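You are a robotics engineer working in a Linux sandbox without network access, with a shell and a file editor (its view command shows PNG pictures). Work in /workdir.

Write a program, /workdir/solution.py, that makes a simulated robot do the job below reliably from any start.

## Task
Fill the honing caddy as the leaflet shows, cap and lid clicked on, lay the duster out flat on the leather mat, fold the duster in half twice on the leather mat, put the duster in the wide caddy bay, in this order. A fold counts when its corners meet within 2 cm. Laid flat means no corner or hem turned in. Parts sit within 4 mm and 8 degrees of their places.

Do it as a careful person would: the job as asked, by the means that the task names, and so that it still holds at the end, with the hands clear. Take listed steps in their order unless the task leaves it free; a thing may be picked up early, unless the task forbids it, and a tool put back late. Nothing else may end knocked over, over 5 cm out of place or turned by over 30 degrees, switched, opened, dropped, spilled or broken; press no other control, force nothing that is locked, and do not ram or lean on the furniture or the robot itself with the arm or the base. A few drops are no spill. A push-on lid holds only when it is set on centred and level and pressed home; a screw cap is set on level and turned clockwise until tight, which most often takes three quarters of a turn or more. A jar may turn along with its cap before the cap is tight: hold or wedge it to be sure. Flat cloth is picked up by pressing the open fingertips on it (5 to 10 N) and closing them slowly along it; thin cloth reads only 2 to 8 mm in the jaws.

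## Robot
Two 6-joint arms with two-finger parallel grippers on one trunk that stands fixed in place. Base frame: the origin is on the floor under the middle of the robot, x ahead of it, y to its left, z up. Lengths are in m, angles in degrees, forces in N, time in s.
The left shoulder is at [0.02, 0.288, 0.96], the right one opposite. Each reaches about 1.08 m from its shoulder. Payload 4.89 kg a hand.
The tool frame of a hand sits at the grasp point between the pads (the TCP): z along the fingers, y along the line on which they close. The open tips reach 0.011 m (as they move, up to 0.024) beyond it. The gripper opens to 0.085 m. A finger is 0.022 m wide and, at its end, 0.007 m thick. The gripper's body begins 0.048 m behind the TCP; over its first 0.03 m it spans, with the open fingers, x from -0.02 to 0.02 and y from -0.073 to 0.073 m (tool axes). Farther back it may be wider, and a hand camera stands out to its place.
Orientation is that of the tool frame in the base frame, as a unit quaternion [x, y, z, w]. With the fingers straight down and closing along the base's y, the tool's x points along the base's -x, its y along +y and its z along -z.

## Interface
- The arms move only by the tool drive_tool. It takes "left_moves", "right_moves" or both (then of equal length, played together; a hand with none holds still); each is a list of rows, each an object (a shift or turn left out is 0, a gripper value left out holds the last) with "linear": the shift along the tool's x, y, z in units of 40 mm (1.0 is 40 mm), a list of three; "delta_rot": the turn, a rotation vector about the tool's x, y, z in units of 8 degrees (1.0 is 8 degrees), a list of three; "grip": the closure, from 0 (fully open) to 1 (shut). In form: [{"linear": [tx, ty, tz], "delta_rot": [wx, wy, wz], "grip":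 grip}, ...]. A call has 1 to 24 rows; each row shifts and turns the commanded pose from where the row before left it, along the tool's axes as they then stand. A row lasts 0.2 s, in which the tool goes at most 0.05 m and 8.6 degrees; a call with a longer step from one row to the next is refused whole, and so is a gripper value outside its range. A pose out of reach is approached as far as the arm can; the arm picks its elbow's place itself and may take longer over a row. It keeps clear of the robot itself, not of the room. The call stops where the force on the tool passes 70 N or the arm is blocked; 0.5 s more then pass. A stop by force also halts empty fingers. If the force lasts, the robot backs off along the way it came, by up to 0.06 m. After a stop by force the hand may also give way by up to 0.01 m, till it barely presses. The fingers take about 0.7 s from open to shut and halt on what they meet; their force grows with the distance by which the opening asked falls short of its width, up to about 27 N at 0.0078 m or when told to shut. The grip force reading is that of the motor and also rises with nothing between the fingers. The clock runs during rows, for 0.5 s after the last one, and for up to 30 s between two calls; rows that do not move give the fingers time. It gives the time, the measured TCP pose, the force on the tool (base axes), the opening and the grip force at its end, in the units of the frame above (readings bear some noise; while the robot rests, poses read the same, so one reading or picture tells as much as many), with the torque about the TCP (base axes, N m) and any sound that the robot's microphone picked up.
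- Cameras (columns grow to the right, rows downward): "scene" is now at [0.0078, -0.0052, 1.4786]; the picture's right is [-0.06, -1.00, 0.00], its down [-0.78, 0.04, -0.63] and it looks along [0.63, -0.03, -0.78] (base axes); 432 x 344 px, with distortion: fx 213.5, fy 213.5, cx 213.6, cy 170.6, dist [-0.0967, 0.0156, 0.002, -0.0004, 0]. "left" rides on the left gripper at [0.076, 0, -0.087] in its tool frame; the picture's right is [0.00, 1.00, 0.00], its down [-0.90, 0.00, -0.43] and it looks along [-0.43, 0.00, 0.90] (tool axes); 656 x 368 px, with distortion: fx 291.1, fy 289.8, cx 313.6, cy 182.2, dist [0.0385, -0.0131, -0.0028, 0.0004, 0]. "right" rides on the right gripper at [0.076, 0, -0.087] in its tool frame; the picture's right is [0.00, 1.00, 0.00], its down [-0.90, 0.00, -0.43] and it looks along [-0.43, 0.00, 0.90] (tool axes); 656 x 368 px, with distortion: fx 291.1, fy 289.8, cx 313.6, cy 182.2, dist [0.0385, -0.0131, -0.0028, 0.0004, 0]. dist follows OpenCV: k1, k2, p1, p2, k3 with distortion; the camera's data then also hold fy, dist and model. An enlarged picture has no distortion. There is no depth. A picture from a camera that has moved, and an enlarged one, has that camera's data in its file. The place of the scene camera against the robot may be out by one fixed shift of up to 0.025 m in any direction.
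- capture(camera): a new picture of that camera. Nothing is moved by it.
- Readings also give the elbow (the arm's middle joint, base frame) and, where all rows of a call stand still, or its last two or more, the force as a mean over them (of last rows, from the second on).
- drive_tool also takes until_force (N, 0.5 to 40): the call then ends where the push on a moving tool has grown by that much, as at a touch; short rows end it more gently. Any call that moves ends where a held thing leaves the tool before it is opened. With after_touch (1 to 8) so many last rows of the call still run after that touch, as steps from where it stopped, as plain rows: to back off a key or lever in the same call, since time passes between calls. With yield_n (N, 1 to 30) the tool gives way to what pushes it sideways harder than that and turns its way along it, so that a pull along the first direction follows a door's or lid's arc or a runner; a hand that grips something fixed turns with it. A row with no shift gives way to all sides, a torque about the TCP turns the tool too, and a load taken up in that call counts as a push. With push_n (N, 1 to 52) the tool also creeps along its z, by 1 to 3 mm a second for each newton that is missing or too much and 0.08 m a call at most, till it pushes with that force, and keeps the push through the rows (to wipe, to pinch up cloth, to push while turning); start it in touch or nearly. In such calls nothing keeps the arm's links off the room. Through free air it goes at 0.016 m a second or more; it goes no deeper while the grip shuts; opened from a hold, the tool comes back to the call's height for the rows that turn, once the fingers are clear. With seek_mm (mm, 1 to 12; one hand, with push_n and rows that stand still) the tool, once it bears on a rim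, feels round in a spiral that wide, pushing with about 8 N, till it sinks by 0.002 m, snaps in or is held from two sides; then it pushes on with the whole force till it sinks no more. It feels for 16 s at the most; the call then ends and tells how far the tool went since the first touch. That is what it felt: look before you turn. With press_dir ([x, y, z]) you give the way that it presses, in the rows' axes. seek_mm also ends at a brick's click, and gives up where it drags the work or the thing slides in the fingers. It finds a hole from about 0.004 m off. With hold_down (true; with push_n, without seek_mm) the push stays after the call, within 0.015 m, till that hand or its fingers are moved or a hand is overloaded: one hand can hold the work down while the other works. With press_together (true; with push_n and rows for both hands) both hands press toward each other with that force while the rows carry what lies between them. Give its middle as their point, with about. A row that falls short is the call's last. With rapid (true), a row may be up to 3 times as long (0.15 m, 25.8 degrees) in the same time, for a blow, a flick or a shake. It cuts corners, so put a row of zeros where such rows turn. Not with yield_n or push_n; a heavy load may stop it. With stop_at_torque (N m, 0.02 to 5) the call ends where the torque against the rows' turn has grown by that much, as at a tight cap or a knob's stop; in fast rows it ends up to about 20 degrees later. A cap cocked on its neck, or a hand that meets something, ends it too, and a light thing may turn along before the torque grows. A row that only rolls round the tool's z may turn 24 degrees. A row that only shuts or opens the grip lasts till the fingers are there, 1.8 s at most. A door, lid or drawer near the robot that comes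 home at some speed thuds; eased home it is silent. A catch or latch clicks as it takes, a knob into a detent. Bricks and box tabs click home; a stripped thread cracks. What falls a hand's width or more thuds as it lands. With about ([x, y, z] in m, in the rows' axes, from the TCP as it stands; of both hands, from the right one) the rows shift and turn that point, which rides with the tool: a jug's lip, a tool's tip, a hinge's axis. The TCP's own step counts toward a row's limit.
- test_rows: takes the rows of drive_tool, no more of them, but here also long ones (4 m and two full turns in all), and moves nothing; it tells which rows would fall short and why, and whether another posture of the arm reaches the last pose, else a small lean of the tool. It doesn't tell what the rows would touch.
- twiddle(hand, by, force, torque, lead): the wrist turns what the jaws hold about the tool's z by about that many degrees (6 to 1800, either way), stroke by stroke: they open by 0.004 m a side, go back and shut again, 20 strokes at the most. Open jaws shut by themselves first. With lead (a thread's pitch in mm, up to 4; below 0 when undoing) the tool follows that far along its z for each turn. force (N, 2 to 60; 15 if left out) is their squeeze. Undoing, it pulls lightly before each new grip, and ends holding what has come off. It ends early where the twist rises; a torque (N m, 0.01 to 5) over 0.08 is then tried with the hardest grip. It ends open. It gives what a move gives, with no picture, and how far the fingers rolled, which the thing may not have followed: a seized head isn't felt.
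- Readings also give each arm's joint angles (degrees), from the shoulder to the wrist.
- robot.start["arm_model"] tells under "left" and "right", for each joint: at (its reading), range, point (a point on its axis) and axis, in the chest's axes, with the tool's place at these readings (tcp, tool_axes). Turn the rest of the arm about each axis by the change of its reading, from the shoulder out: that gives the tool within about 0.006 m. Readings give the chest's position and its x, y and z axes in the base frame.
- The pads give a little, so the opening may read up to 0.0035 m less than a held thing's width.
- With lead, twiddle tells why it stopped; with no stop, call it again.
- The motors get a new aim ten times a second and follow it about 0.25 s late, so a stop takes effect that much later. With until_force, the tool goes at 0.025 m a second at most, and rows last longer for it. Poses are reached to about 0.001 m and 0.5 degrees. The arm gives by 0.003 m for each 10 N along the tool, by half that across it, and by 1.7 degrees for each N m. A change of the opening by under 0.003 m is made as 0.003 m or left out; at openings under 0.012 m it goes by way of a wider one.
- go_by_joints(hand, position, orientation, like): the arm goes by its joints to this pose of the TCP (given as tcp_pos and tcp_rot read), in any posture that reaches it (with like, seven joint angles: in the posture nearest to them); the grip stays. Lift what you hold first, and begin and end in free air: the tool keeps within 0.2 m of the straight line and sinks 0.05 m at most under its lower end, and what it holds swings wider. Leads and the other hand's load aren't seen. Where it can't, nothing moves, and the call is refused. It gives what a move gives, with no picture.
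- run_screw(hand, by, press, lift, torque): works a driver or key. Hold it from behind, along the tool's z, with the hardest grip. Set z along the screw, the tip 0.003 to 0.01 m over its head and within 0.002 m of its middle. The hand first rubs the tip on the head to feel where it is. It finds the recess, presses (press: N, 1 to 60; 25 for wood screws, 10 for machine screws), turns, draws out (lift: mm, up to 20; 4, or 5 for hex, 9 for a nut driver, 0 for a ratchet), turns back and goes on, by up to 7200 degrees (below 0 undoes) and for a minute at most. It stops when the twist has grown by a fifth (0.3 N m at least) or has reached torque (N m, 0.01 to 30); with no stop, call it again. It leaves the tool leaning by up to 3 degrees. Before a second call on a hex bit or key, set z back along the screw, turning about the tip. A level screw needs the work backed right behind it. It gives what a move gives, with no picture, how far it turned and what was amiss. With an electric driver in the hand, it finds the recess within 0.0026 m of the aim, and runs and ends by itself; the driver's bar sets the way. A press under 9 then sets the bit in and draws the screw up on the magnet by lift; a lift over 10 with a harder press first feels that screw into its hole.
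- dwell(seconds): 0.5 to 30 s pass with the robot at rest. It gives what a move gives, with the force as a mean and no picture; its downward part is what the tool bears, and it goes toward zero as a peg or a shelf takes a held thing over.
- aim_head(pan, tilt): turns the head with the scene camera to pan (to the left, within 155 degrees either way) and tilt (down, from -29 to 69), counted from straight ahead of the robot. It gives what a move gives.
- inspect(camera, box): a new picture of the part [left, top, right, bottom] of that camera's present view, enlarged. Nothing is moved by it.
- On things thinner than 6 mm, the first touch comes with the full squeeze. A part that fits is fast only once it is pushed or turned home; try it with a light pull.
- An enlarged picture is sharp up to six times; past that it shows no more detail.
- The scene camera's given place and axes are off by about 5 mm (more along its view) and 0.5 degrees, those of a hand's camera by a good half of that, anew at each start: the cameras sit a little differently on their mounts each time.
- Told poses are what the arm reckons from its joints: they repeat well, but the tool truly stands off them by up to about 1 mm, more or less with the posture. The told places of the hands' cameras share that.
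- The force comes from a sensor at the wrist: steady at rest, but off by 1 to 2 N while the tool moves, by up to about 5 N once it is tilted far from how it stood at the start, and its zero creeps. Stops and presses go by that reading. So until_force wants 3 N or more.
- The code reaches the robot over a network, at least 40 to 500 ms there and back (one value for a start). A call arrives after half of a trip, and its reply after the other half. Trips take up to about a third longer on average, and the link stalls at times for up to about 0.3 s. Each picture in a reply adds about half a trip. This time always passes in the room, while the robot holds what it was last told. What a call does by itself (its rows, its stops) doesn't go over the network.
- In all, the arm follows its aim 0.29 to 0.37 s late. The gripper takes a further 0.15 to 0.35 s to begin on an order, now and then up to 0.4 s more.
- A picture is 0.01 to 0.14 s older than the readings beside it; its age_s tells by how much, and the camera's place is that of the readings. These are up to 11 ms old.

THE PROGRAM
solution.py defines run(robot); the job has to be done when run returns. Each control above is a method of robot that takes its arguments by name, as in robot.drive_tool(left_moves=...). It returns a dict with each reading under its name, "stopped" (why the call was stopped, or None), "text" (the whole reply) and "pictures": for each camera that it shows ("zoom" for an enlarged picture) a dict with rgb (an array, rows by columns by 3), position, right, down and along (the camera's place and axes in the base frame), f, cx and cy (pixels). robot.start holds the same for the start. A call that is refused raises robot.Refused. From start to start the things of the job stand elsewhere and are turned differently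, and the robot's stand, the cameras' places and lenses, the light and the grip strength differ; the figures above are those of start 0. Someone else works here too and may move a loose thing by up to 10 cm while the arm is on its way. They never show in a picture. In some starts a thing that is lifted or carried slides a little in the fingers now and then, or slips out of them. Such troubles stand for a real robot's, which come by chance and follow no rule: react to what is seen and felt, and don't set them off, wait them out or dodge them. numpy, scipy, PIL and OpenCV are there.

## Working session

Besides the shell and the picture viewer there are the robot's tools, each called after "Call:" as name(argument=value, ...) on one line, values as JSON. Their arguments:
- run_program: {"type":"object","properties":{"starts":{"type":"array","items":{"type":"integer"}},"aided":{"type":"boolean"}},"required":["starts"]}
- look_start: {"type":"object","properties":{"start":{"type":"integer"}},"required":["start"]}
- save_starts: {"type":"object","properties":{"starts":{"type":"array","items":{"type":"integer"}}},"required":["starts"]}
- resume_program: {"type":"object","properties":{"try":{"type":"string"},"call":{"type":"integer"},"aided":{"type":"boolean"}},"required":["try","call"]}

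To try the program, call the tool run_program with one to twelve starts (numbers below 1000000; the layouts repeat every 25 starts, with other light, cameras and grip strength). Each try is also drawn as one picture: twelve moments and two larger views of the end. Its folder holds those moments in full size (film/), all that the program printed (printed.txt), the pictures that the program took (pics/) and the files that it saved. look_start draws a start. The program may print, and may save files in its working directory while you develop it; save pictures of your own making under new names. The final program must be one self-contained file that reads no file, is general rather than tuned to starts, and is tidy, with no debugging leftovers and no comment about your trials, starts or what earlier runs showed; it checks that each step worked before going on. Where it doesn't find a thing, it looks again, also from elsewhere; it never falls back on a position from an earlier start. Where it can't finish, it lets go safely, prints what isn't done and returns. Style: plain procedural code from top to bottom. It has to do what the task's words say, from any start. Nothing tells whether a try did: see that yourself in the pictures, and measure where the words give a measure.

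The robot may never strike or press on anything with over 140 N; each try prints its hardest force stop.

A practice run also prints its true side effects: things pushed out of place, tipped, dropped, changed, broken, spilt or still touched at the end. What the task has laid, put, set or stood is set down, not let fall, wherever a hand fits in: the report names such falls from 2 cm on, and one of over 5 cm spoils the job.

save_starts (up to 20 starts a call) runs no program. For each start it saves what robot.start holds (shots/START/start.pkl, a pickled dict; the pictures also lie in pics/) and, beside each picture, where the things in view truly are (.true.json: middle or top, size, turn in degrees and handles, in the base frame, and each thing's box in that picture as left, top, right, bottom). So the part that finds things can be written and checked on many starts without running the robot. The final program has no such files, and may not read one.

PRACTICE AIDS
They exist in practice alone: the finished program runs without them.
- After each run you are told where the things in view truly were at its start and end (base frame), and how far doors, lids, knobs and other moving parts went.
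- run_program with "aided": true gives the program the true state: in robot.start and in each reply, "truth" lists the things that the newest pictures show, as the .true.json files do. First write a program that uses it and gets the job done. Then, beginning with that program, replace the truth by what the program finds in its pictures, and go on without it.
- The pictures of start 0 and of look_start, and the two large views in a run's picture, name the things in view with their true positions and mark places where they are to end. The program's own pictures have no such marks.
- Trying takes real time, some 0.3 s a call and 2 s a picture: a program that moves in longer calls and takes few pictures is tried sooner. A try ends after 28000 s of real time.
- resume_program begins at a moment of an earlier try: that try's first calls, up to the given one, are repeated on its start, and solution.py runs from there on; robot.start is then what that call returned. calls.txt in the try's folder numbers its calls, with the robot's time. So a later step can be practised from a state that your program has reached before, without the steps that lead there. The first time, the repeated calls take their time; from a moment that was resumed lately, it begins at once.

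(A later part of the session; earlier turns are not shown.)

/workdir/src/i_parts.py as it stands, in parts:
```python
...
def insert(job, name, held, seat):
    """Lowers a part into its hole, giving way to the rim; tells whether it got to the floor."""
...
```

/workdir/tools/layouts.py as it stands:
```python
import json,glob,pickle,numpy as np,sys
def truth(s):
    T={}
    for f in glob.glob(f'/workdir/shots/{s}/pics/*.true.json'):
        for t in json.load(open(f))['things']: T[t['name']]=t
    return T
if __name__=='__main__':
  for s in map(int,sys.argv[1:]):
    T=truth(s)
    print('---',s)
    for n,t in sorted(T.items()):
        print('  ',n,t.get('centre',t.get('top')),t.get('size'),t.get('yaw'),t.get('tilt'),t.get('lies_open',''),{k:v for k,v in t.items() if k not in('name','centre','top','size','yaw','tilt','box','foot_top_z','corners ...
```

```bash
cd /workdir; python - <<'EOF'
import sys; sys.path.insert(0,'tools')
from layouts import truth
for s in (0,1,5): print({k:v for k,v in truth(s)['duster'].items() if k not in('own_corners','box')})
EOF
cat tools/ed.py; grep -n "solids_of\|\"solids\"" src/*.py | cut -c1-150
```

```text
{'name': 'duster', 'centre': [0.421, -0.048, 0.754], 'corners': [[0.287, -0.02, 0.748], [0.398, -0.095, 0.749], [0.529, -0.089, 0.749], [0.477, 0.046, 0.741]], 'top_z': 0.788, 'lies_open': 0.41}
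{'name': 'duster', 'centre': [0.447, -0.09, 0.756], 'corners': [[0.323, -0.041, 0.741], [0.411, -0.157, 0.752], [0.536, -0.124, 0.743], [0.515, 0.008, 0.744]], 'top_z': 0.801, 'lies_open': 0.4}
{'name': 'duster', 'centre': [0.474, 0.017, 0.757], 'corners': [[0.351, 0.04, 0.755], [0.53, -0.046, 0.754], [0.582, -0.002, 0.752], [0.514, 0.104, 0.741]], 'top_z': 0.784, 'lies_open': 0.35}
def sub(f,a,b):
    f='/workdir/'+f; s=open(f).read(); assert s.count(a)==1,(f,a,s.count(a)); open(f,'w').write(s.replace(a,b))
def between(f,a,b,new):
    f='/workdir/'+f; s=open(f).read(); i=s.index(a); j=s.index(b,i) if b else len(s); open(f,'w').write(s[:i]+new+s[j:])
src/e_things.py:22:    return {"kind": kind, "pieces": pieces, "solids": solids, "hull": hull, "round": solids[0][4],
src/e_things.py:74:def solids_of(name, T):
src/e_things.py:75:    return [block(T, (-x, -y, low), (x, y, high), is_round) for x, y, low, high, is_round in SHAPES[name]["solids"]]
src/e_things.py:79:    return [solid for name, T in job["things"].items() if name not in ignore for solid in solids_of(name, T)]
src/f_see.py:90:        solids, marks = stack_solids(others + solids_of(name, T)), []
src/f_see.py:185:    for k in np.flatnonzero(in_sight(view, places, stack_solids(things_as_solids(job, ["caddy"]) + solids_of("caddy", caddy)))):
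src/h_plan.py:29:            width = 2 * SHAPES[name]["solids"][0][0]
src/i_parts.py:238:        stack_solids(solids_of("caddy", swing @ caddy)), apply(job["things"][name], SHAPES[name]["hull"])).min() < 0.02]
src/i_parts.py:239:    heap, job["heap"], job["things"]["caddy"] = job["heap"], job["heap"] + solids_of("caddy", swing @ caddy), caddy
```

```bash
cd /workdir && wc -l src/*.py && cat src/k_cloth.py
```

```text
  181 src/a_kin.py
  137 src/b_move.py
   74 src/c_cam.py
   59 src/d_colour.py
  103 src/e_things.py
  252 src/f_see.py
  121 src/g_survey.py
  148 src/h_plan.py
  265 src/i_parts.py
  127 src/j_cloth_see.py
  314 src/k_cloth.py
   15 src/z_run.py
 1796 total


# ---------------------------------------------------------------- handling the duster

ALONG, BACK = np.eye(3)[:2]
HANDS = {"right": 1, "left": -1}
PINCH_OPENING, PINCH_INSET, ONE_LAYER = 0.072, 0.013, 0.0014
STILL = {"linear": [0, 0, 0]}
FOLD_STOPS = [(0.02, 0.112, 0.1), (0.13, 0.11, 0.4), (0.11, 0.092, 0.4), (0.06, 0.075, 0.6), (-0.035, 0.012, 1.2)]
BAY = np.array([-0.074, 0, 0.008])


def on_top(point, height=0.0):
    """The point at this height above the mat or the bare bench, whichever is there."""
    return flat(point, height + MAT_THICK * (np.abs(point[:2]).max() < MAT_HALF))


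def is_level(start, end, spare):
    """Whether a strip of this half width lies all on the mat or all on the bare bench."""
    strip = np.vstack([np.linspace(start, end, 6) + side * spare * leftward(unit(end - start)) for side in (-1, 1)])
    return np.ptp([on_top(point)[2] for point in strip]) == 0 and within(np.eye(4), BENCH_TOP, strip).all()


def hand_at(job, place, camera_side, pointing=0.0):
    """The tool pose with the shut fingertips at this place, and the fingers pointing down and so much aside."""
    return job["bench"] @ pose(place, tool_axes(pointing - UP, camera_side)) @ pose(-tip_reach(0) * UP)


def hand_on(job, place, camera_side, lean=0.0):
    """The tool pose with the fingertips bearing on this place, and the wrist leaning to the camera's side."""
    T = hand_at(job, on_top(place), camera_side, -lean * camera_side)
    return T @ pose([-0.011 * np.sign(lean), 0, 0])


def fingertips(job, T):
    return apply(inverse(job["bench"]) @ T, tip_reach(0) * UP)


def abreast(job, stops, spacing, across=-BACK, aside=0.0):
    """Paths of both hands side by side, through stops: how far ahead of the mat's middle, how high, how leaning."""
    splay, ahead = np.clip(6 * (0.2 - spacing), 0, 0.6), leftward(across)
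    splays = {"left": splay * across[0] / 2, "right": splay * (1 - across[0] / 2)}
    return {hand: [hand_at(job, flat(far * ahead + (side * spacing / 2 - aside) * across, height + 0.01 * splays[hand]),
                           side * across, lean * ahead - side * splays[hand] * np.hypot(1, lean) * across) for far, height, lean in stops]
            for hand, side in HANDS.items()}


def is_clear(job, paths, opening):
    """Whether the arms can go through these poses together, clear of the room and of each other."""
    solids, last = obstacles(job, ["mat", "duster"]), {}
    legs = len(next(iter(paths.values()))) - 1
    for at in np.linspace(0, legs, 4 * legs + 1):
        balls = []
        for hand, path in paths.items():
            joints = solve_arm(hand, blend(path[int(at)], path[min(int(at) + 1, legs)], at % 1), 5)
            if joints is None or np.abs(joints - last.get(hand, joints)).max() > 90:
                return False
            last[hand] = joints
            balls.append(arm_balls(hand, joints, opening if at == 0 else 0.0))
        if distance_to(solids, np.vstack(balls) * [1, 1, 1, 1.1] + [0, 0, 0.006, 0]) < 0.003:
            return False
        if len(balls) == 2 and distance_between(*balls) < 0:
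            return False
    return True


def rise(job, hands, by, **options):
    return drive(job, {hand: [shifted(tcp(job, hand), by * UP)] for hand in hands}, **options)


def wrench(job, hand):
    return np.array([force(job, hand), job["now"][hand + "_ft_torque"]]) @ tcp(job, hand)[:3, :3]


def touch_down(job, poses, opening):
    """Sets the fingertips on the cloth; gives what each wrist read just before, or None if it couldn't get there."""
    poses = {hand: poses[hand] @ pose((tip_reach(0) - tip_reach(opening)) * UP) for hand in HANDS if hand in poses}
    if not get_to(job, {hand: shifted(T, 0.07 * UP) for hand, T in poses.items()}, opening):
        return None
    drive(job, {hand: [shifted(T, 0.015 * UP)] for hand, T in poses.items()}, step=0.02, rest=2)
    free = {hand: wrench(job, hand) for hand in poses}
    for hand, T in poses.items():
        drive(job, {hand: [shifted(T, -0.003 * UP)]}, step=0.004, until_force=5)
    return free


def pinch(job, poses, opening=PINCH_OPENING):
    """Presses both open fingertips evenly on the cloth and gathers it; gives the least thickness that a hand holds."""
    free = touch_down(job, poses, opening)
    if free is None:
        return 0.0
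    off_middle = dict.fromkeys(poses, 0.0)
    for _ in range(5):
        rows = {hand + "_moves": [{"delta_rot": [-3 * off, 0, 0]}, STILL, STILL, STILL] for hand, off in off_middle.items()}
        note(job, job["robot"].drive_tool(**rows, push_n=8))
        for hand in poses:
            push, torque = wrench(job, hand) - free[hand]
            off_middle[hand] = float(np.clip((torque[0] + tip_reach(opening) * push[1]) / min(push[2], -4), -0.04, 0.04))
        if max(map(abs, off_middle.values())) < 0.012:
            break
    for _ in range(4):
        count = int(max(gap(job, hand) for hand in poses) / 0.008) + 2
        rows = {hand + "_moves": [{"grip": closure(width * (width > 0.013))} for width in np.linspace(gap(job, hand), 0, count)[1:]]
                + [STILL] * 2 for hand in poses}
        if not note(job, job["robot"].drive_tool(**rows, push_n=8))["stopped"]:
            break
    rise(job, poses, 0.008, step=0.004, rest=1)
    held = [gap(job, hand) for hand in poses]
    if min(held) < ONE_LAYER or max(held) > 0.012:
        unpinch(job, poses, max(held) + 0.03)
        return 0.0
    return min(held)


def unpinch(job, hands, opening=0.03):
    """Opens leaning fingers upward and upright ones to both sides, and draws them off the cloth."""
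    poses = {hand: tcp(job, hand) for hand in hands}
    poses = {hand: T @ pose([0, opening / 2 * np.clip(3 * T[2, 1], -1, 1), 0]) for hand, T in poses.items()}
    drive(job, {hand: [T] for hand, T in poses.items()}, step=opening / 4, openings=dict.fromkeys(hands, opening), rest=2)
    away = {hand: -0.09 * T[2, 1] * flat(T[:3, 1]) for hand, T in poses.items()}
    drive(job, {hand: [shifted(T, away[hand] + 0.015 * UP), shifted(T, away[hand] + 0.06 * UP)] for hand, T in poses.items()}, step=0.015)


def trail(job, paths, step=0.02):
    """Trails the held cloth along these paths; if the hands are stopped on the way, they set it down there."""
    stopped = drive(job, paths, step=step, rest=1)
    if stopped:
        rise(job, paths, 0.02 - min(fingertips(job, tcp(job, hand))[2] for hand in paths), step=0.005, until_force=6)
        unpinch(job, paths)
    return not stopped


def smooth_out(job, way):
    """Undoes both pinches: the front fingertips press on the cloth's last strip and draw it this way as they open."""
    widths, rows = np.minimum(np.arange(0.014, 0.122, 0.005), 0.084), {}
    for first in (STILL, {"grip": closure(widths[0])}):
        note(job, job["robot"].drive_tool(left_moves=[first], right_moves=[first]))
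        for hand in HANDS:
            rise(job, [hand], -0.016, step=0.003, until_force=4)
    for hand in HANDS:
        axes = job["bench"][:3, :3].T @ tcp(job, hand)[:3, :3]
        front = np.column_stack([0 * widths, np.sign(way @ axes[:, 1]) * widths / 2, tip_reach(widths)])
        rows[hand + "_moves"] = [STILL] * 2 + [{"linear": ((0.005 * way @ axes - shift) / 0.04).tolist(), "grip": closure(width)}
                                               for shift, width in zip(np.diff(front, axis=0), widths[1:])] + [STILL]
    note(job, job["robot"].drive_tool(**rows, push_n=6))
    rise(job, HANDS, 0.06, step=0.015)


def corner_holds(job, hand, corner, side):
    """Ways to pinch the cloth near a corner, best on this one of its two hems."""
    tip, inward, hem = corner["tip"], corner["inward"], corner["hems"][side]
    holds = [(cost + 1.5 * (corner["runs"][side] < 0.06), tip + 0.06 * hem + (1 - 2 * side) * inset * leftward(hem), hem, inset, 0.15)
             for cost, inset in ((0, PINCH_INSET), (0.4, 0.028), (1.0, 0.043))] + [(1, tip + 0.043 * inward, inward, 0.03, 0.19)]
    if corner["angle"] < 62:
        holds = [(1, tip + 0.022 * inward, leftward(inward), 0.015, 0.22), (3, tip + 0.043 * inward, inward, 0.03, 0.19)]
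    holds = [{"cost": cost + 2 * abs(lean), "pose": hand_on(job, place, way * leftward(line), lean), "inset": inset, "drop": drop}
             for cost, place, line, inset, drop in holds if is_level(place - 0.043 * line, place + 0.043 * line, 0.012)
             for way in (1, -1) for lean in (0, 0.25, -0.25, 0.5, -0.5)]
    return [hold for hold in holds if is_clear(job, {hand: [hold["pose"]]}, PINCH_OPENING)]


def plan_lay(job, cloth, mistrust):
    """How both hands take the duster up by two neighbouring corners, and which way they trail it, the same face up."""
    corners, options = cloth_corners(cloth), []
    holds = {(k, hand, side): corner_holds(job, hand, corner, side) for k, corner in enumerate(corners) for hand in HANDS for side in (0, 1)}
    doubts = [corner["doubt"] + mistrust(corner["tip"]) for corner in corners]
    for (i, first), (k, second) in itertools.permutations(enumerate(corners), 2):
        span, way_round = second["tip"] - first["tip"], (second["at"] - first["at"]) % len(cloth["rim"]) / 1000
        doubt = doubts[i] + doubts[k] + 80 * max(0, way_round - SIDE - 0.01) + np.interp(norm(span), (0, 0.16, 0.225), (4, 2.5, 0))
        for hands in itertools.permutations(HANDS):
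            for A, B in itertools.product(holds[i, hands[0], 0], holds[k, hands[1], 1]):
                twist = 2 + (A["pose"][:3, 0] - B["pose"][:3, 0]) @ job["bench"][:3, :3] @ unit(span)
                options.append((doubt + A["cost"] + B["cost"] + 1.5 * twist, dict(zip(hands, (A, B))), -HANDS[hands[0]]))
    for _, pair, toward in sorted(options, key=lambda option: option[0])[:1500]:
        spacing = norm(fingertips(job, pair["left"]["pose"]) - fingertips(job, pair["right"]["pose"])) - 0.01
        drop = max(hold["drop"] for hold in pair.values())
        tops = abreast(job, [(0, drop + 0.04, 0.9)], spacing)
        paths = {hand: [hold["pose"], shifted(hold["pose"], 0.03 * UP), shifted(blend(hold["pose"], tops[hand][0], 0.3), 0.06 * UP), tops[hand][0]]
                 for hand, hold in pair.items()}
        if is_clear(job, paths, PINCH_OPENING):
            return {"paths": paths, "toward": toward, "drop": drop, "aside": (pair["right"]["inset"] - pair["left"]["inset"]) / 2}
    return None


def lay(job, plan):
    """Takes the duster up, stretches it, trails it out on the mat and turns its last strip outward."""
    toward, drop = plan["toward"], plan["drop"]
    if not pinch(job, {hand: path[0] for hand, path in plan["paths"].items()}):
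        return False
    job["cloth near"] = MAT_CORNERS
    top = (0, drop + 0.04, 0.9)
    if not trail(job, {hand: path[2:] for hand, path in plan["paths"].items()}, 0.03):
        return False
    drive(job, abreast(job, [top], SIDE - 0.01), step=0.0025, until_force=3)
    spacing = norm(fingertips(job, tcp(job, "right")) - fingertips(job, tcp(job, "left"))) - 0.005
    stops = [top] + [(-0.135 * toward, drop + height, 0.75 - 0.25 * toward) for height in (0.02, -0.01)]
    stops += [(far * toward + (drop - 0.15) * (toward - 1) / 2, height, lean * (0.44 * toward + 0.06))
              for far, height, lean in ((-0.025, 0.045, 0.6), (0.016, 0.038, 1), (0, 0.013, 1), (0.003, 0.013, -0.24))]
    if not trail(job, abreast(job, stops, spacing, aside=plan["aside"]), 0.025):
        return False
    smooth_out(job, toward * ALONG)
    return True


def stretch(job, square):
    """Presses on the two corners of the slackest side and draws them to their places on the mat."""
    axes = turn(UP, np.clip(bearing((square[:, 1] - square[:, 0]).sum(0)) - 90, -6, 6))
    corners = square.reshape(4, 3)
    middle = np.clip(np.clip(0, (corners @ axes).max(0) - SIDE / 2, (corners @ axes).min(0) + SIDE / 2), -0.012, 0.012)
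    outward = flat(list(itertools.product((-1, 1), repeat=2))) @ axes.T
    goals = flat(axes @ middle, MAT_THICK) + (SIDE / 2 + 0.001) * outward
    insets = 0.018 * unit(corners.mean(0) - corners)
    sides = sorted([(1, 3), (0, 2), (3, 2), (1, 0)],
                   key=lambda side: norm(corners[side[0]] - corners[side[1]]) - ((goals - corners) * outward)[list(side)].sum() / 2)
    for side, lean in itertools.product(sides, (0.15, 0.45, 0.8)):
        paths = {}
        for hand, k in zip(("left", "right"), side):
            shoulder = apply(inverse(job["bench"]), ARM_BASE * [1, HANDS[hand], 1])
            paths[hand] = [hand_on(job, place + insets[k], unit(flat(shoulder - corners[k])), lean) for place in (corners[k], goals[k])]
        if is_clear(job, paths, 0.0) and touch_down(job, {hand: path[0] for hand, path in paths.items()}, 0.0):
            drive(job, {hand: [shifted(tcp(job, hand), flat(last[:3, 3] - first[:3, 3], -0.0005))]
                        for hand, (first, last) in paths.items()}, step=0.008, push_n=6, rest=1)
            rise(job, paths, 0.06, step=0.02)
            return True
    return False


def lay_out(job):
    """Works on the duster till it lies flat on the mat; gives how it looks then, or None."""
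    chance, toward, stretches = np.random.default_rng(0), 0, 0
    for attempt in range(ATTEMPTS):
        cloth = see_cloth(job)
        if cloth is None or lies_as(cloth, SIDE, SIDE, 0.006 + 0.002 * stretches):
            return cloth
        square = cloth_square(cloth)
        if stretches < 3 and share_shown(cloth) > 0.8 and np.min(sides_of(square)) > 0.18 and stretch(job, square):
            stretches += 1
            continue
        front = np.max(toward * cloth["rim"][:, 0])
        plan = plan_lay(job, cloth, lambda tip: (toward * tip[0] > front - 0.07) + chance.uniform(0, attempt / 8))
        toward, stretches = plan["toward"] if plan and lay(job, plan) else 0, 0
    return see_cloth(job)


ATTEMPTS = 9


def fold_once(job, square):
    """Pinches up the middle line at both side hems and lays the two halves down on one another."""
    right, left = square.mean(0)
    across, spacing = unit(right - left), norm(right - left) - 2 * PINCH_INSET
    poses = {hand: hand_on(job, (left + right + side * spacing * across) / 2, side * across) for hand, side in HANDS.items()}
    if not is_clear(job, {hand: [T] for hand, T in poses.items()}, PINCH_OPENING) or not pinch(job, poses):
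        return False
    rise(job, HANDS, 0.07, step=0.015)
    if not trail(job, abreast(job, FOLD_STOPS, spacing - 0.002), 0.015):
        return False
    unpinch(job, HANDS)
    return True


def fold_again(job, cloth):
    """Pinches the first fold's middle and draws it back, so that a ridge of both layers rises for the other hand."""
    square, rim = cloth_square(cloth), cloth["rim"]
    ahead = unit((square[:, 1] - square[:, 0]).sum(0))
    across, middle = -leftward(ahead), square[0].mean(0)
    edge = rim[abs(norm(rim - middle) - PINCH_OPENING / 2 - 0.003) < 0.004]
    middle = middle + (np.mean((edge - middle) @ across) + 0.006) * across
    if not (get_to(job, {"right": shifted(hand_on(job, middle + 0.13 * across, across, 0.3), 0.07 * UP)}, 0.06)
            and pinch(job, {"left": hand_on(job, middle, -across, 0.3)})):
        return False
    middle = fingertips(job, tcp(job, "left"))
    paths = abreast(job, [(middle @ ahead, height, 0) for height in (0.07, 0.007)], 0.09, across, -middle @ across)
    drive(job, {"left": paths["left"][1:]}, step=0.01)
    drive(job, {"right": paths["right"]}, step=0.02, rest=1)
    note(job, job["robot"].drive_tool(right_moves=[{"grip": closure(width)} for width in (0.05, 0.04, 0.03, 0.02, 0)] + [STILL]))
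    rise(job, HANDS, 0.07, step=0.015)
    if not trail(job, abreast(job, FOLD_STOPS - 0.03 * ALONG, 0.091, ALONG, 0.03), 0.015):
        return False
    unpinch(job, HANDS)
    return True


def draw_top(job, place, by):
    """Presses the shut fingertips on the duster's top layer and draws it along."""
    if not touch_down(job, {"right": hand_on(job, place, -BACK, 0.3)}, 0.0):
        return False
    drive(job, {"right": [shifted(tcp(job, "right"), job["bench"][:3, :3] @ flat(by, -0.0005))]}, step=0.006, push_n=5, rest=1)
    rise(job, ["right"], 0.06)
    return True


def stow(job, cloth):
    """Takes the folded duster by its last fold and trails it into the caddy's wide bay."""
    square, rim = cloth_square(cloth), cloth["rim"]
    along, middle = unit(square[1, 0] - square[0, 0]), square[:, 0].mean(0)
    inward = leftward(along)
    middle = middle + (np.mean((rim[norm(rim - middle) < 0.02] - middle) @ inward) + 0.008) * inward
    if not touch_down(job, {"right": hand_on(job, middle, along)}, 0.06):
        return False
    step = (0.1 * job["bench"][:3, :3] @ inward @ tcp(job, "right")[:3, :3]).tolist()
    rows = [{"linear": step, "grip": closure(width)} for width in np.minimum(np.linspace(0.068, 0.02, 7), 0.06)]
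    note(job, job["robot"].drive_tool(right_moves=[STILL] * 2 + rows + [STILL], push_n=6))
    rise(job, ["right"], 0.004)
    grip(job, "right", 0.0)
    held, caddy = fingertips(job, tcp(job, "right")), inverse(job["bench"]) @ job["things"]["caddy"]
    bay, back = apply(caddy, BAY), caddy[:3, 1] * np.sign(caddy[1, 1])
    path = [hand_at(job, flat(held + far * inward, height), along, lean * inward)
            for far, height, lean in ((0, 0.03, 0.5), (0.02, 0.09, 0.8), (0.03, 0.15, 0.8))]
    path += [hand_at(job, flat(bay + far * back, height), -leftward(back), lean * back)
             for far, height, lean in ((0.03, 0.15, 0.8), (0.045, 0.11, 0.8), (0.01, 0.065, 0.9), (-0.035, 0.022, 1.1))]
    if trail(job, {"right": path}, 0.015):
        unpinch(job, ["right"])
    return True
```

```bash
cd /workdir && cat src/j_cloth_see.py && cat dev/x1.py
```

```text
# ---------------------------------------------------------------- seeing the duster (places count from the mat's middle)

SIDE = 0.24
MAT_HALF, MAT_THICK = 0.153, 0.003
MAT_CORNERS = box_corners(0, (0.14, 0.14, 0))


def flat(points, height=0.0):
    points = np.asarray(points, float)[..., :2]
    return np.concatenate([points, np.full_like(points[..., :1], height)], -1)


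def leftward(way):
    return np.cross(UP, flat(way))


def cloth_map(job, views, middle, level):
    """The duster as seen from straight above, a pixel to the millimetre, or None."""
    origin = flat(middle, level) - [0.28, 0.28, 0]
    grid = apply(job["bench"], origin + flat(np.dstack(np.meshgrid(*[np.arange(560) / 1000] * 2))))
    pixels = [project(view, grid) for view in views]
    clear = np.array([sample(clear_area(view), at) > 0.99 for view, at in zip(views, pixels)])
    yellow = np.array([sample(cloth_patch(view).astype(np.float32), at) > 0.5 for view, at in zip(views, pixels)])
    area = np.all(yellow | ~clear, axis=0) & np.any(yellow & clear, axis=0)
    if area.sum() < 4000:
        return None
    rim = max(cv2.findContours(area.astype(np.uint8), cv2.RETR_EXTERNAL, cv2.CHAIN_APPROX_NONE)[0], key=len)[:, 0]
    whole = ndimage.binary_erosion(clear.any(0), iterations=3)[rim[:, 1], rim[:, 0]].all()
    rim = ndimage.gaussian_filter1d(rim.astype(float), 1.2, axis=0, mode="wrap")
    marks = np.concatenate([[0], np.cumsum(norm(np.diff(rim, axis=0)))])
    rim = np.column_stack([np.interp(np.arange(marks[-1]), marks, column) for column in rim.T])
    shade = np.array([np.log(sample(view["rgb"], at).mean(2) + 4) for view, at in zip(views, pixels)])
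    return {"origin": origin, "area": area, "raised": np.any(yellow & clear, axis=0) & ~area, "shade": shade,
            "rim": origin + flat(rim) / 1000, "whole": whole}


def rest_hands(job, hands):
    for hand in hands:
        if norm(tcp(job, hand)[:3, 3] - REST[hand][:3, 3]) > 0.02:
            travel(job, hand, REST[hand], 0.03, ignore=["duster"])


def get_to(job, goals, opening):
    """Takes free hands to their goals, if need be in the other order and by way of their resting places."""
    for order in ([*goals], [*goals][::-1], [*goals]):
        if all(travel(job, hand, goals[hand], opening, ignore=["duster"]) for hand in order):
            return True
        rest_hands(job, 2 * order)
    return False


def see_cloth(job):
    """Looks at the duster from two sides, first where it should lie and then all round; None if it isn't found."""
    bench, around = job["bench"], job["cloth near"]
    rest_hands(job, ["left"])
    for middle, half in (((around.min(0) + around.max(0)) / 2, np.ptp(around, axis=0) / 2 + 0.03),
                         ((0, -0.15, 0), (0.3, 0.26, 0)), ((0.1, -0.05, 0), (0.35, 0.3, 0))):
        points = apply(bench, box_corners(flat(middle, 0.01), flat(half, 0.01)))
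        views = [go_and_look(job, "right", points, 0.27 + half[1], bench[:3, :3] @ (slant, 0.15, -1)) for slant in (-0.2, 0.2)]
        cloth = cloth_map(job, [view for view in views if view], middle, MAT_THICK) if any(views) else None
        if cloth and cloth["whole"]:
            note_heap(job, next(filter(None, views)))
            return cloth
    return None


def near(cloth, point, reach):
    rows, columns = np.ogrid[:560, :560]
    x, y = 1000 * (point - cloth["origin"])[:2]
    return np.hypot(columns - x, rows - y) < 1000 * reach


def creases(cloth):
    """How sharply the brightness changes at each place inside the duster."""
    slopes = [ndimage.gaussian_gradient_magnitude(shade, 1.3) for shade in cloth["shade"]]
    return np.mean(slopes, axis=0) * ndimage.binary_erosion(cloth["area"], iterations=5)


def straight_run(side):
    """How far a stretch of the outline keeps straight, and its way."""
    length = 25
    while length + 5 < len(side) and np.ptp(side[3:length + 5] @ leftward(unit(side[length + 5] - side[3]))) < 0.003 + length / 30000:
        length += 5
    return length / 1000, unit(side[min(length, 90)] - side[4])


def cloth_corners(cloth):
    """The points of the outline that may be true corners, in their order round it, each with its two hems."""
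    rim, found, lines = cloth["rim"], [], creases(cloth)

    def angles(reach):
        before, after = unit(np.roll(rim, reach, 0) - rim), unit(np.roll(rim, -reach, 0) - rim)
        return np.degrees(np.arctan2(np.cross(before, after)[:, 2], (before * after).sum(1))) % 360

    close, wide = angles(6), angles(24)
    blunt = 0.4 * close + 0.6 * wide
    for k in np.flatnonzero((blunt == ndimage.minimum_filter1d(blunt, 51, mode="wrap")) & (blunt < 140)):
        runs, hems = zip(*[straight_run(rim[(k + way * np.arange(245)) % len(rim)]) for way in (-1, 1)])
        inward = unit(rim[k - 24] + rim[(k + 24) % len(rim)] - 2 * rim[k])
        tip = rim[k] - 0.002 * inward
        doubt = lines[near(cloth, tip, 0.04)].sum() / 20 + cloth["raised"][near(cloth, tip, 0.025)].sum() / 200 + max(0, wide[k] - 97) / 15
        found.append({"tip": tip, "inward": inward, "hems": hems, "runs": runs, "angle": wide[k], "at": k, "doubt": doubt})
    return found


def cloth_square(cloth):
    """The four corners of a duster that lies more or less foursquare, by their order along and across the bench."""
    angle = wrap(cv2.minAreaRect((1000 * cloth["rim"][:, :2]).astype(np.float32))[2], 90)
    return np.array([[cloth["rim"][np.argmax(cloth["rim"] @ turn(UP, angle) @ (u, v, 0))] for v in (-1, 1)] for u in (-1, 1)])


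def sides_of(square):
    """The lengths of the two sides that run along the bench, and of the two that run across it."""
    return norm(square[1] - square[0]), norm(square[:, 1] - square[:, 0])


def share_shown(cloth):
    return cloth["area"].sum() / (1000 * SIDE) ** 2


def lies_as(cloth, length, width, slack):
    """Whether the duster lies on the mat as a full rectangle of this size."""
    lengths, widths = sides_of(cloth_square(cloth))
    return (max(*abs(lengths - length), *abs(widths - width)) < slack and np.abs(cloth["rim"][:, :2]).max() < MAT_HALF
            and abs(share_shown(cloth) * SIDE ** 2 - length * width) < slack * (length + width) / 2)
def scoop_at(job, place, way, lean, opening, roll=0.0):
    """pose with the lower finger's pad tip at place, fingers pointing down and along way"""
    return job["bench"] @ pose(place, tool_axes(lean * way - UP, -leftward(way)) @ turn(UP, roll)) @ pose([0, -opening / 2, -tip_reach(opening)])
def lshow(job, tag, box=((0.0, -.02, .04), (.08, .13, .05))):
    jaws(job, 'right'); state(job, tag)
def arcs(job, corner, inward, ahead):
    fold = corner + .121 * ahead
    def on_arc(angle, r): return fold + r * (np.sin(np.radians(angle)) * UP - np.cos(np.radians(angle)) * ahead)
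    L, R = [], []
    for angle, slack, lean, lean2 in ((5, 0, 1.2, 1.2), (25, .002, .8, 1.6), (45, .004, .4, 2.2), (70, .006, .3, 2.5), (90, .006, .3, 2.5), (110, .006, .3, 2.2), (135, .005, .3, 2), (155, .003, .3, 1.6), (173, 0, .3, 1.2)):
        L.append(scoop_at(job, on_arc(angle, .101 - slack) + .016 * inward, inward, lean2, .0, 180 + angle * SPIN))
        R.append(scoop_at(job, on_arc(angle, .090 - slack - np.interp(angle, (110, 155), (0, .009))) + .096 * inward - .008 * unit(lean * ahead - UP), ahead, lean, .003))
    return {'left': L, 'right': R}
SPIN = -1
def experiment(robot):
    job = resumed(robot); job['cloth near'] = MAT_CORNERS
    cloth = see_cloth(job)
    square, rim = cloth_square(cloth), cloth["rim"]
    ahead = unit(square[0, 1] - square[0, 0]); inward = -leftward(ahead)
    corner = square[0, 0]
    corner = corner + np.mean((rim[(abs(norm(rim - corner) - .02) < .008) & ((rim - corner) @ (ahead - inward) > 0)] - corner) @ inward) * inward \
                    + np.mean((rim[(abs(norm(rim - corner) - .04) < .02) & ((rim - corner) @ (ahead - inward) < 0)] - corner) @ ahead) * ahead
    def at(u, v, z): return corner + u * inward + v * ahead + z * UP
    assert get_to(job, {'right': scoop_at(job, at(.06, -.08, .04), ahead, 1.2, .04)}, .04)
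    assert touch_down(job, {"left": hand_on(job, at(0, .02, 0), ahead)}, 0.046)
    step = (0.1 * job["bench"][:3, :3] @ inward @ tcp(job, "left")[:3, :3]).tolist()
    rows = [{"linear": step, "grip": closure(width)} for width in np.minimum(np.linspace(0.078, 0.014, 9), 0.046)]
    note(job, job["robot"].drive_tool(left_moves=[STILL] * 2 + rows + [STILL], push_n=6)); jaws(job, 'right'); state(job, 'rolled')
    rise(job, ["left"], 0.005)
    grip(job, "left", 0.0); jaws(job, 'right'); state(job, 'held')
    drive(job, {'left': [scoop_at(job, at(.018, .02, .012), inward, .8, 0, 180), scoop_at(job, at(.026, .026, .045), inward, 1.2, 0, 180)]}, step=.01, rest=1); lshow(job, 'lifted')
    drive(job, {'right': [scoop_at(job, at(.038, v, .013), ahead, 1.2, .04, 35) for v in (-.02, .022)]}, step=.012, rest=1); lshow(job, 'in')
    drive(job, {'right': [scoop_at(job, at(.07, .024, .009), ahead, 1.2, .04, 10), scoop_at(job, at(.096, .024, .008), ahead, 1.2, .04)],
                'left': [scoop_at(job, at(.022, .024, .035), inward, 1.2, 0, 180), scoop_at(job, at(.016, .02, .012), inward, 1.2, 0, 180)]}, step=.008, rest=1); lshow(job, 'slid')
    drive(job, {'right': [scoop_at(job, at(.096, .024, .009), ahead, 1.2, .003)]}, step=.006, openings={'right': 0}, rest=3); lshow(job, 'shut')
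    P = arcs(job, corner, inward, ahead)
    drive(job, {h: p[1:5] for h, p in P.items()}, step=.012, rest=1); lshow(job, 'top')
    drive(job, {h: p[5:] for h, p in P.items()}, step=.012, rest=1); lshow(job, 'down')
    T = tcp(job, 'right'); W = job['bench'][:3, :3] @ ahead
    drive(job, {'right': [shifted(T, .022 * W + .002 * UP)]}, step=.006, openings={'right': .045}, rest=1)
    drive(job, {'right': [shifted(T, .05 * W + .004 * UP), shifted(T, .05 * W + .04 * UP)]}, step=.008, rest=1); lshow(job, 'off')
    unpinch(job, ['left'])
    cloth = see_cloth(job)
    square, rim = cloth_square(cloth), cloth["rim"]
    along, middle = unit(square[1, 0] - square[0, 0]), square[:, 0].mean(0)
    inward = leftward(along)
    middle = middle + np.mean((rim[norm(rim - middle) < 0.02] - middle) @ inward) * inward
    assert touch_down(job, {"right": hand_on(job, middle, along)}, 0.046)
    step = (0.1 * job["bench"][:3, :3] @ inward @ tcp(job, "right")[:3, :3]).tolist()
    rows = [{"linear": step, "grip": closure(width)} for width in np.minimum(np.linspace(0.078, 0.014, 9), 0.046)]
    note(job, job["robot"].drive_tool(right_moves=[STILL] * 2 + rows + [STILL], push_n=6)); lshow(job, 'rolled')
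    rise(job, ["right"], 0.005)
    grip(job, "right", 0.0); lshow(job, 'held')
    held, caddy = middle + .016 * inward, inverse(job["bench"]) @ job["things"]["caddy"]
    bay, back = apply(caddy, BAY), caddy[:3, 1] * np.sign(caddy[1, 1])
    path = [hand_at(job, flat(held + far * inward, height), along, lean * inward) for far, height, lean in ((0.005, 0.03, 0.5), (0.03, 0.09, 0.6), (0.05, 0.155, 0.6))]
    drive(job, {'right': path}, step=.015, rest=1); lshow(job, 'up')
    path = [hand_at(job, flat(bay + far * back, height), -leftward(back), lean * back)
             for far, height, lean in ((0.03, 0.155, 0.6), (0.052, 0.12, 0.6), (0.015, 0.075, 0.9), (-0.04, 0.02, 1.1))]
    drive(job, {'right': path}, step=.015, rest=1)
    T = tcp(job, 'right'); T = T @ pose([0, -.015, 0]); W = job['bench'][:3, :3] @ back; lshow(job, 'down')
    drive(job, {'right': [T]}, step=.0075, openings={'right': .03}, rest=2)
    drive(job, {'right': [shifted(T, -.03 * W + .008 * UP), shifted(T, -.03 * W + .06 * UP)]}, step=.012)
    for s in (-.2, .2): go_and_look(job, 'right', apply(job['things']['caddy'], box_corners(BAY, (.1, .1, .01))), .3, job['bench'][:3, :3] @ (s, .15, -1))
    state(job, 'end')
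```

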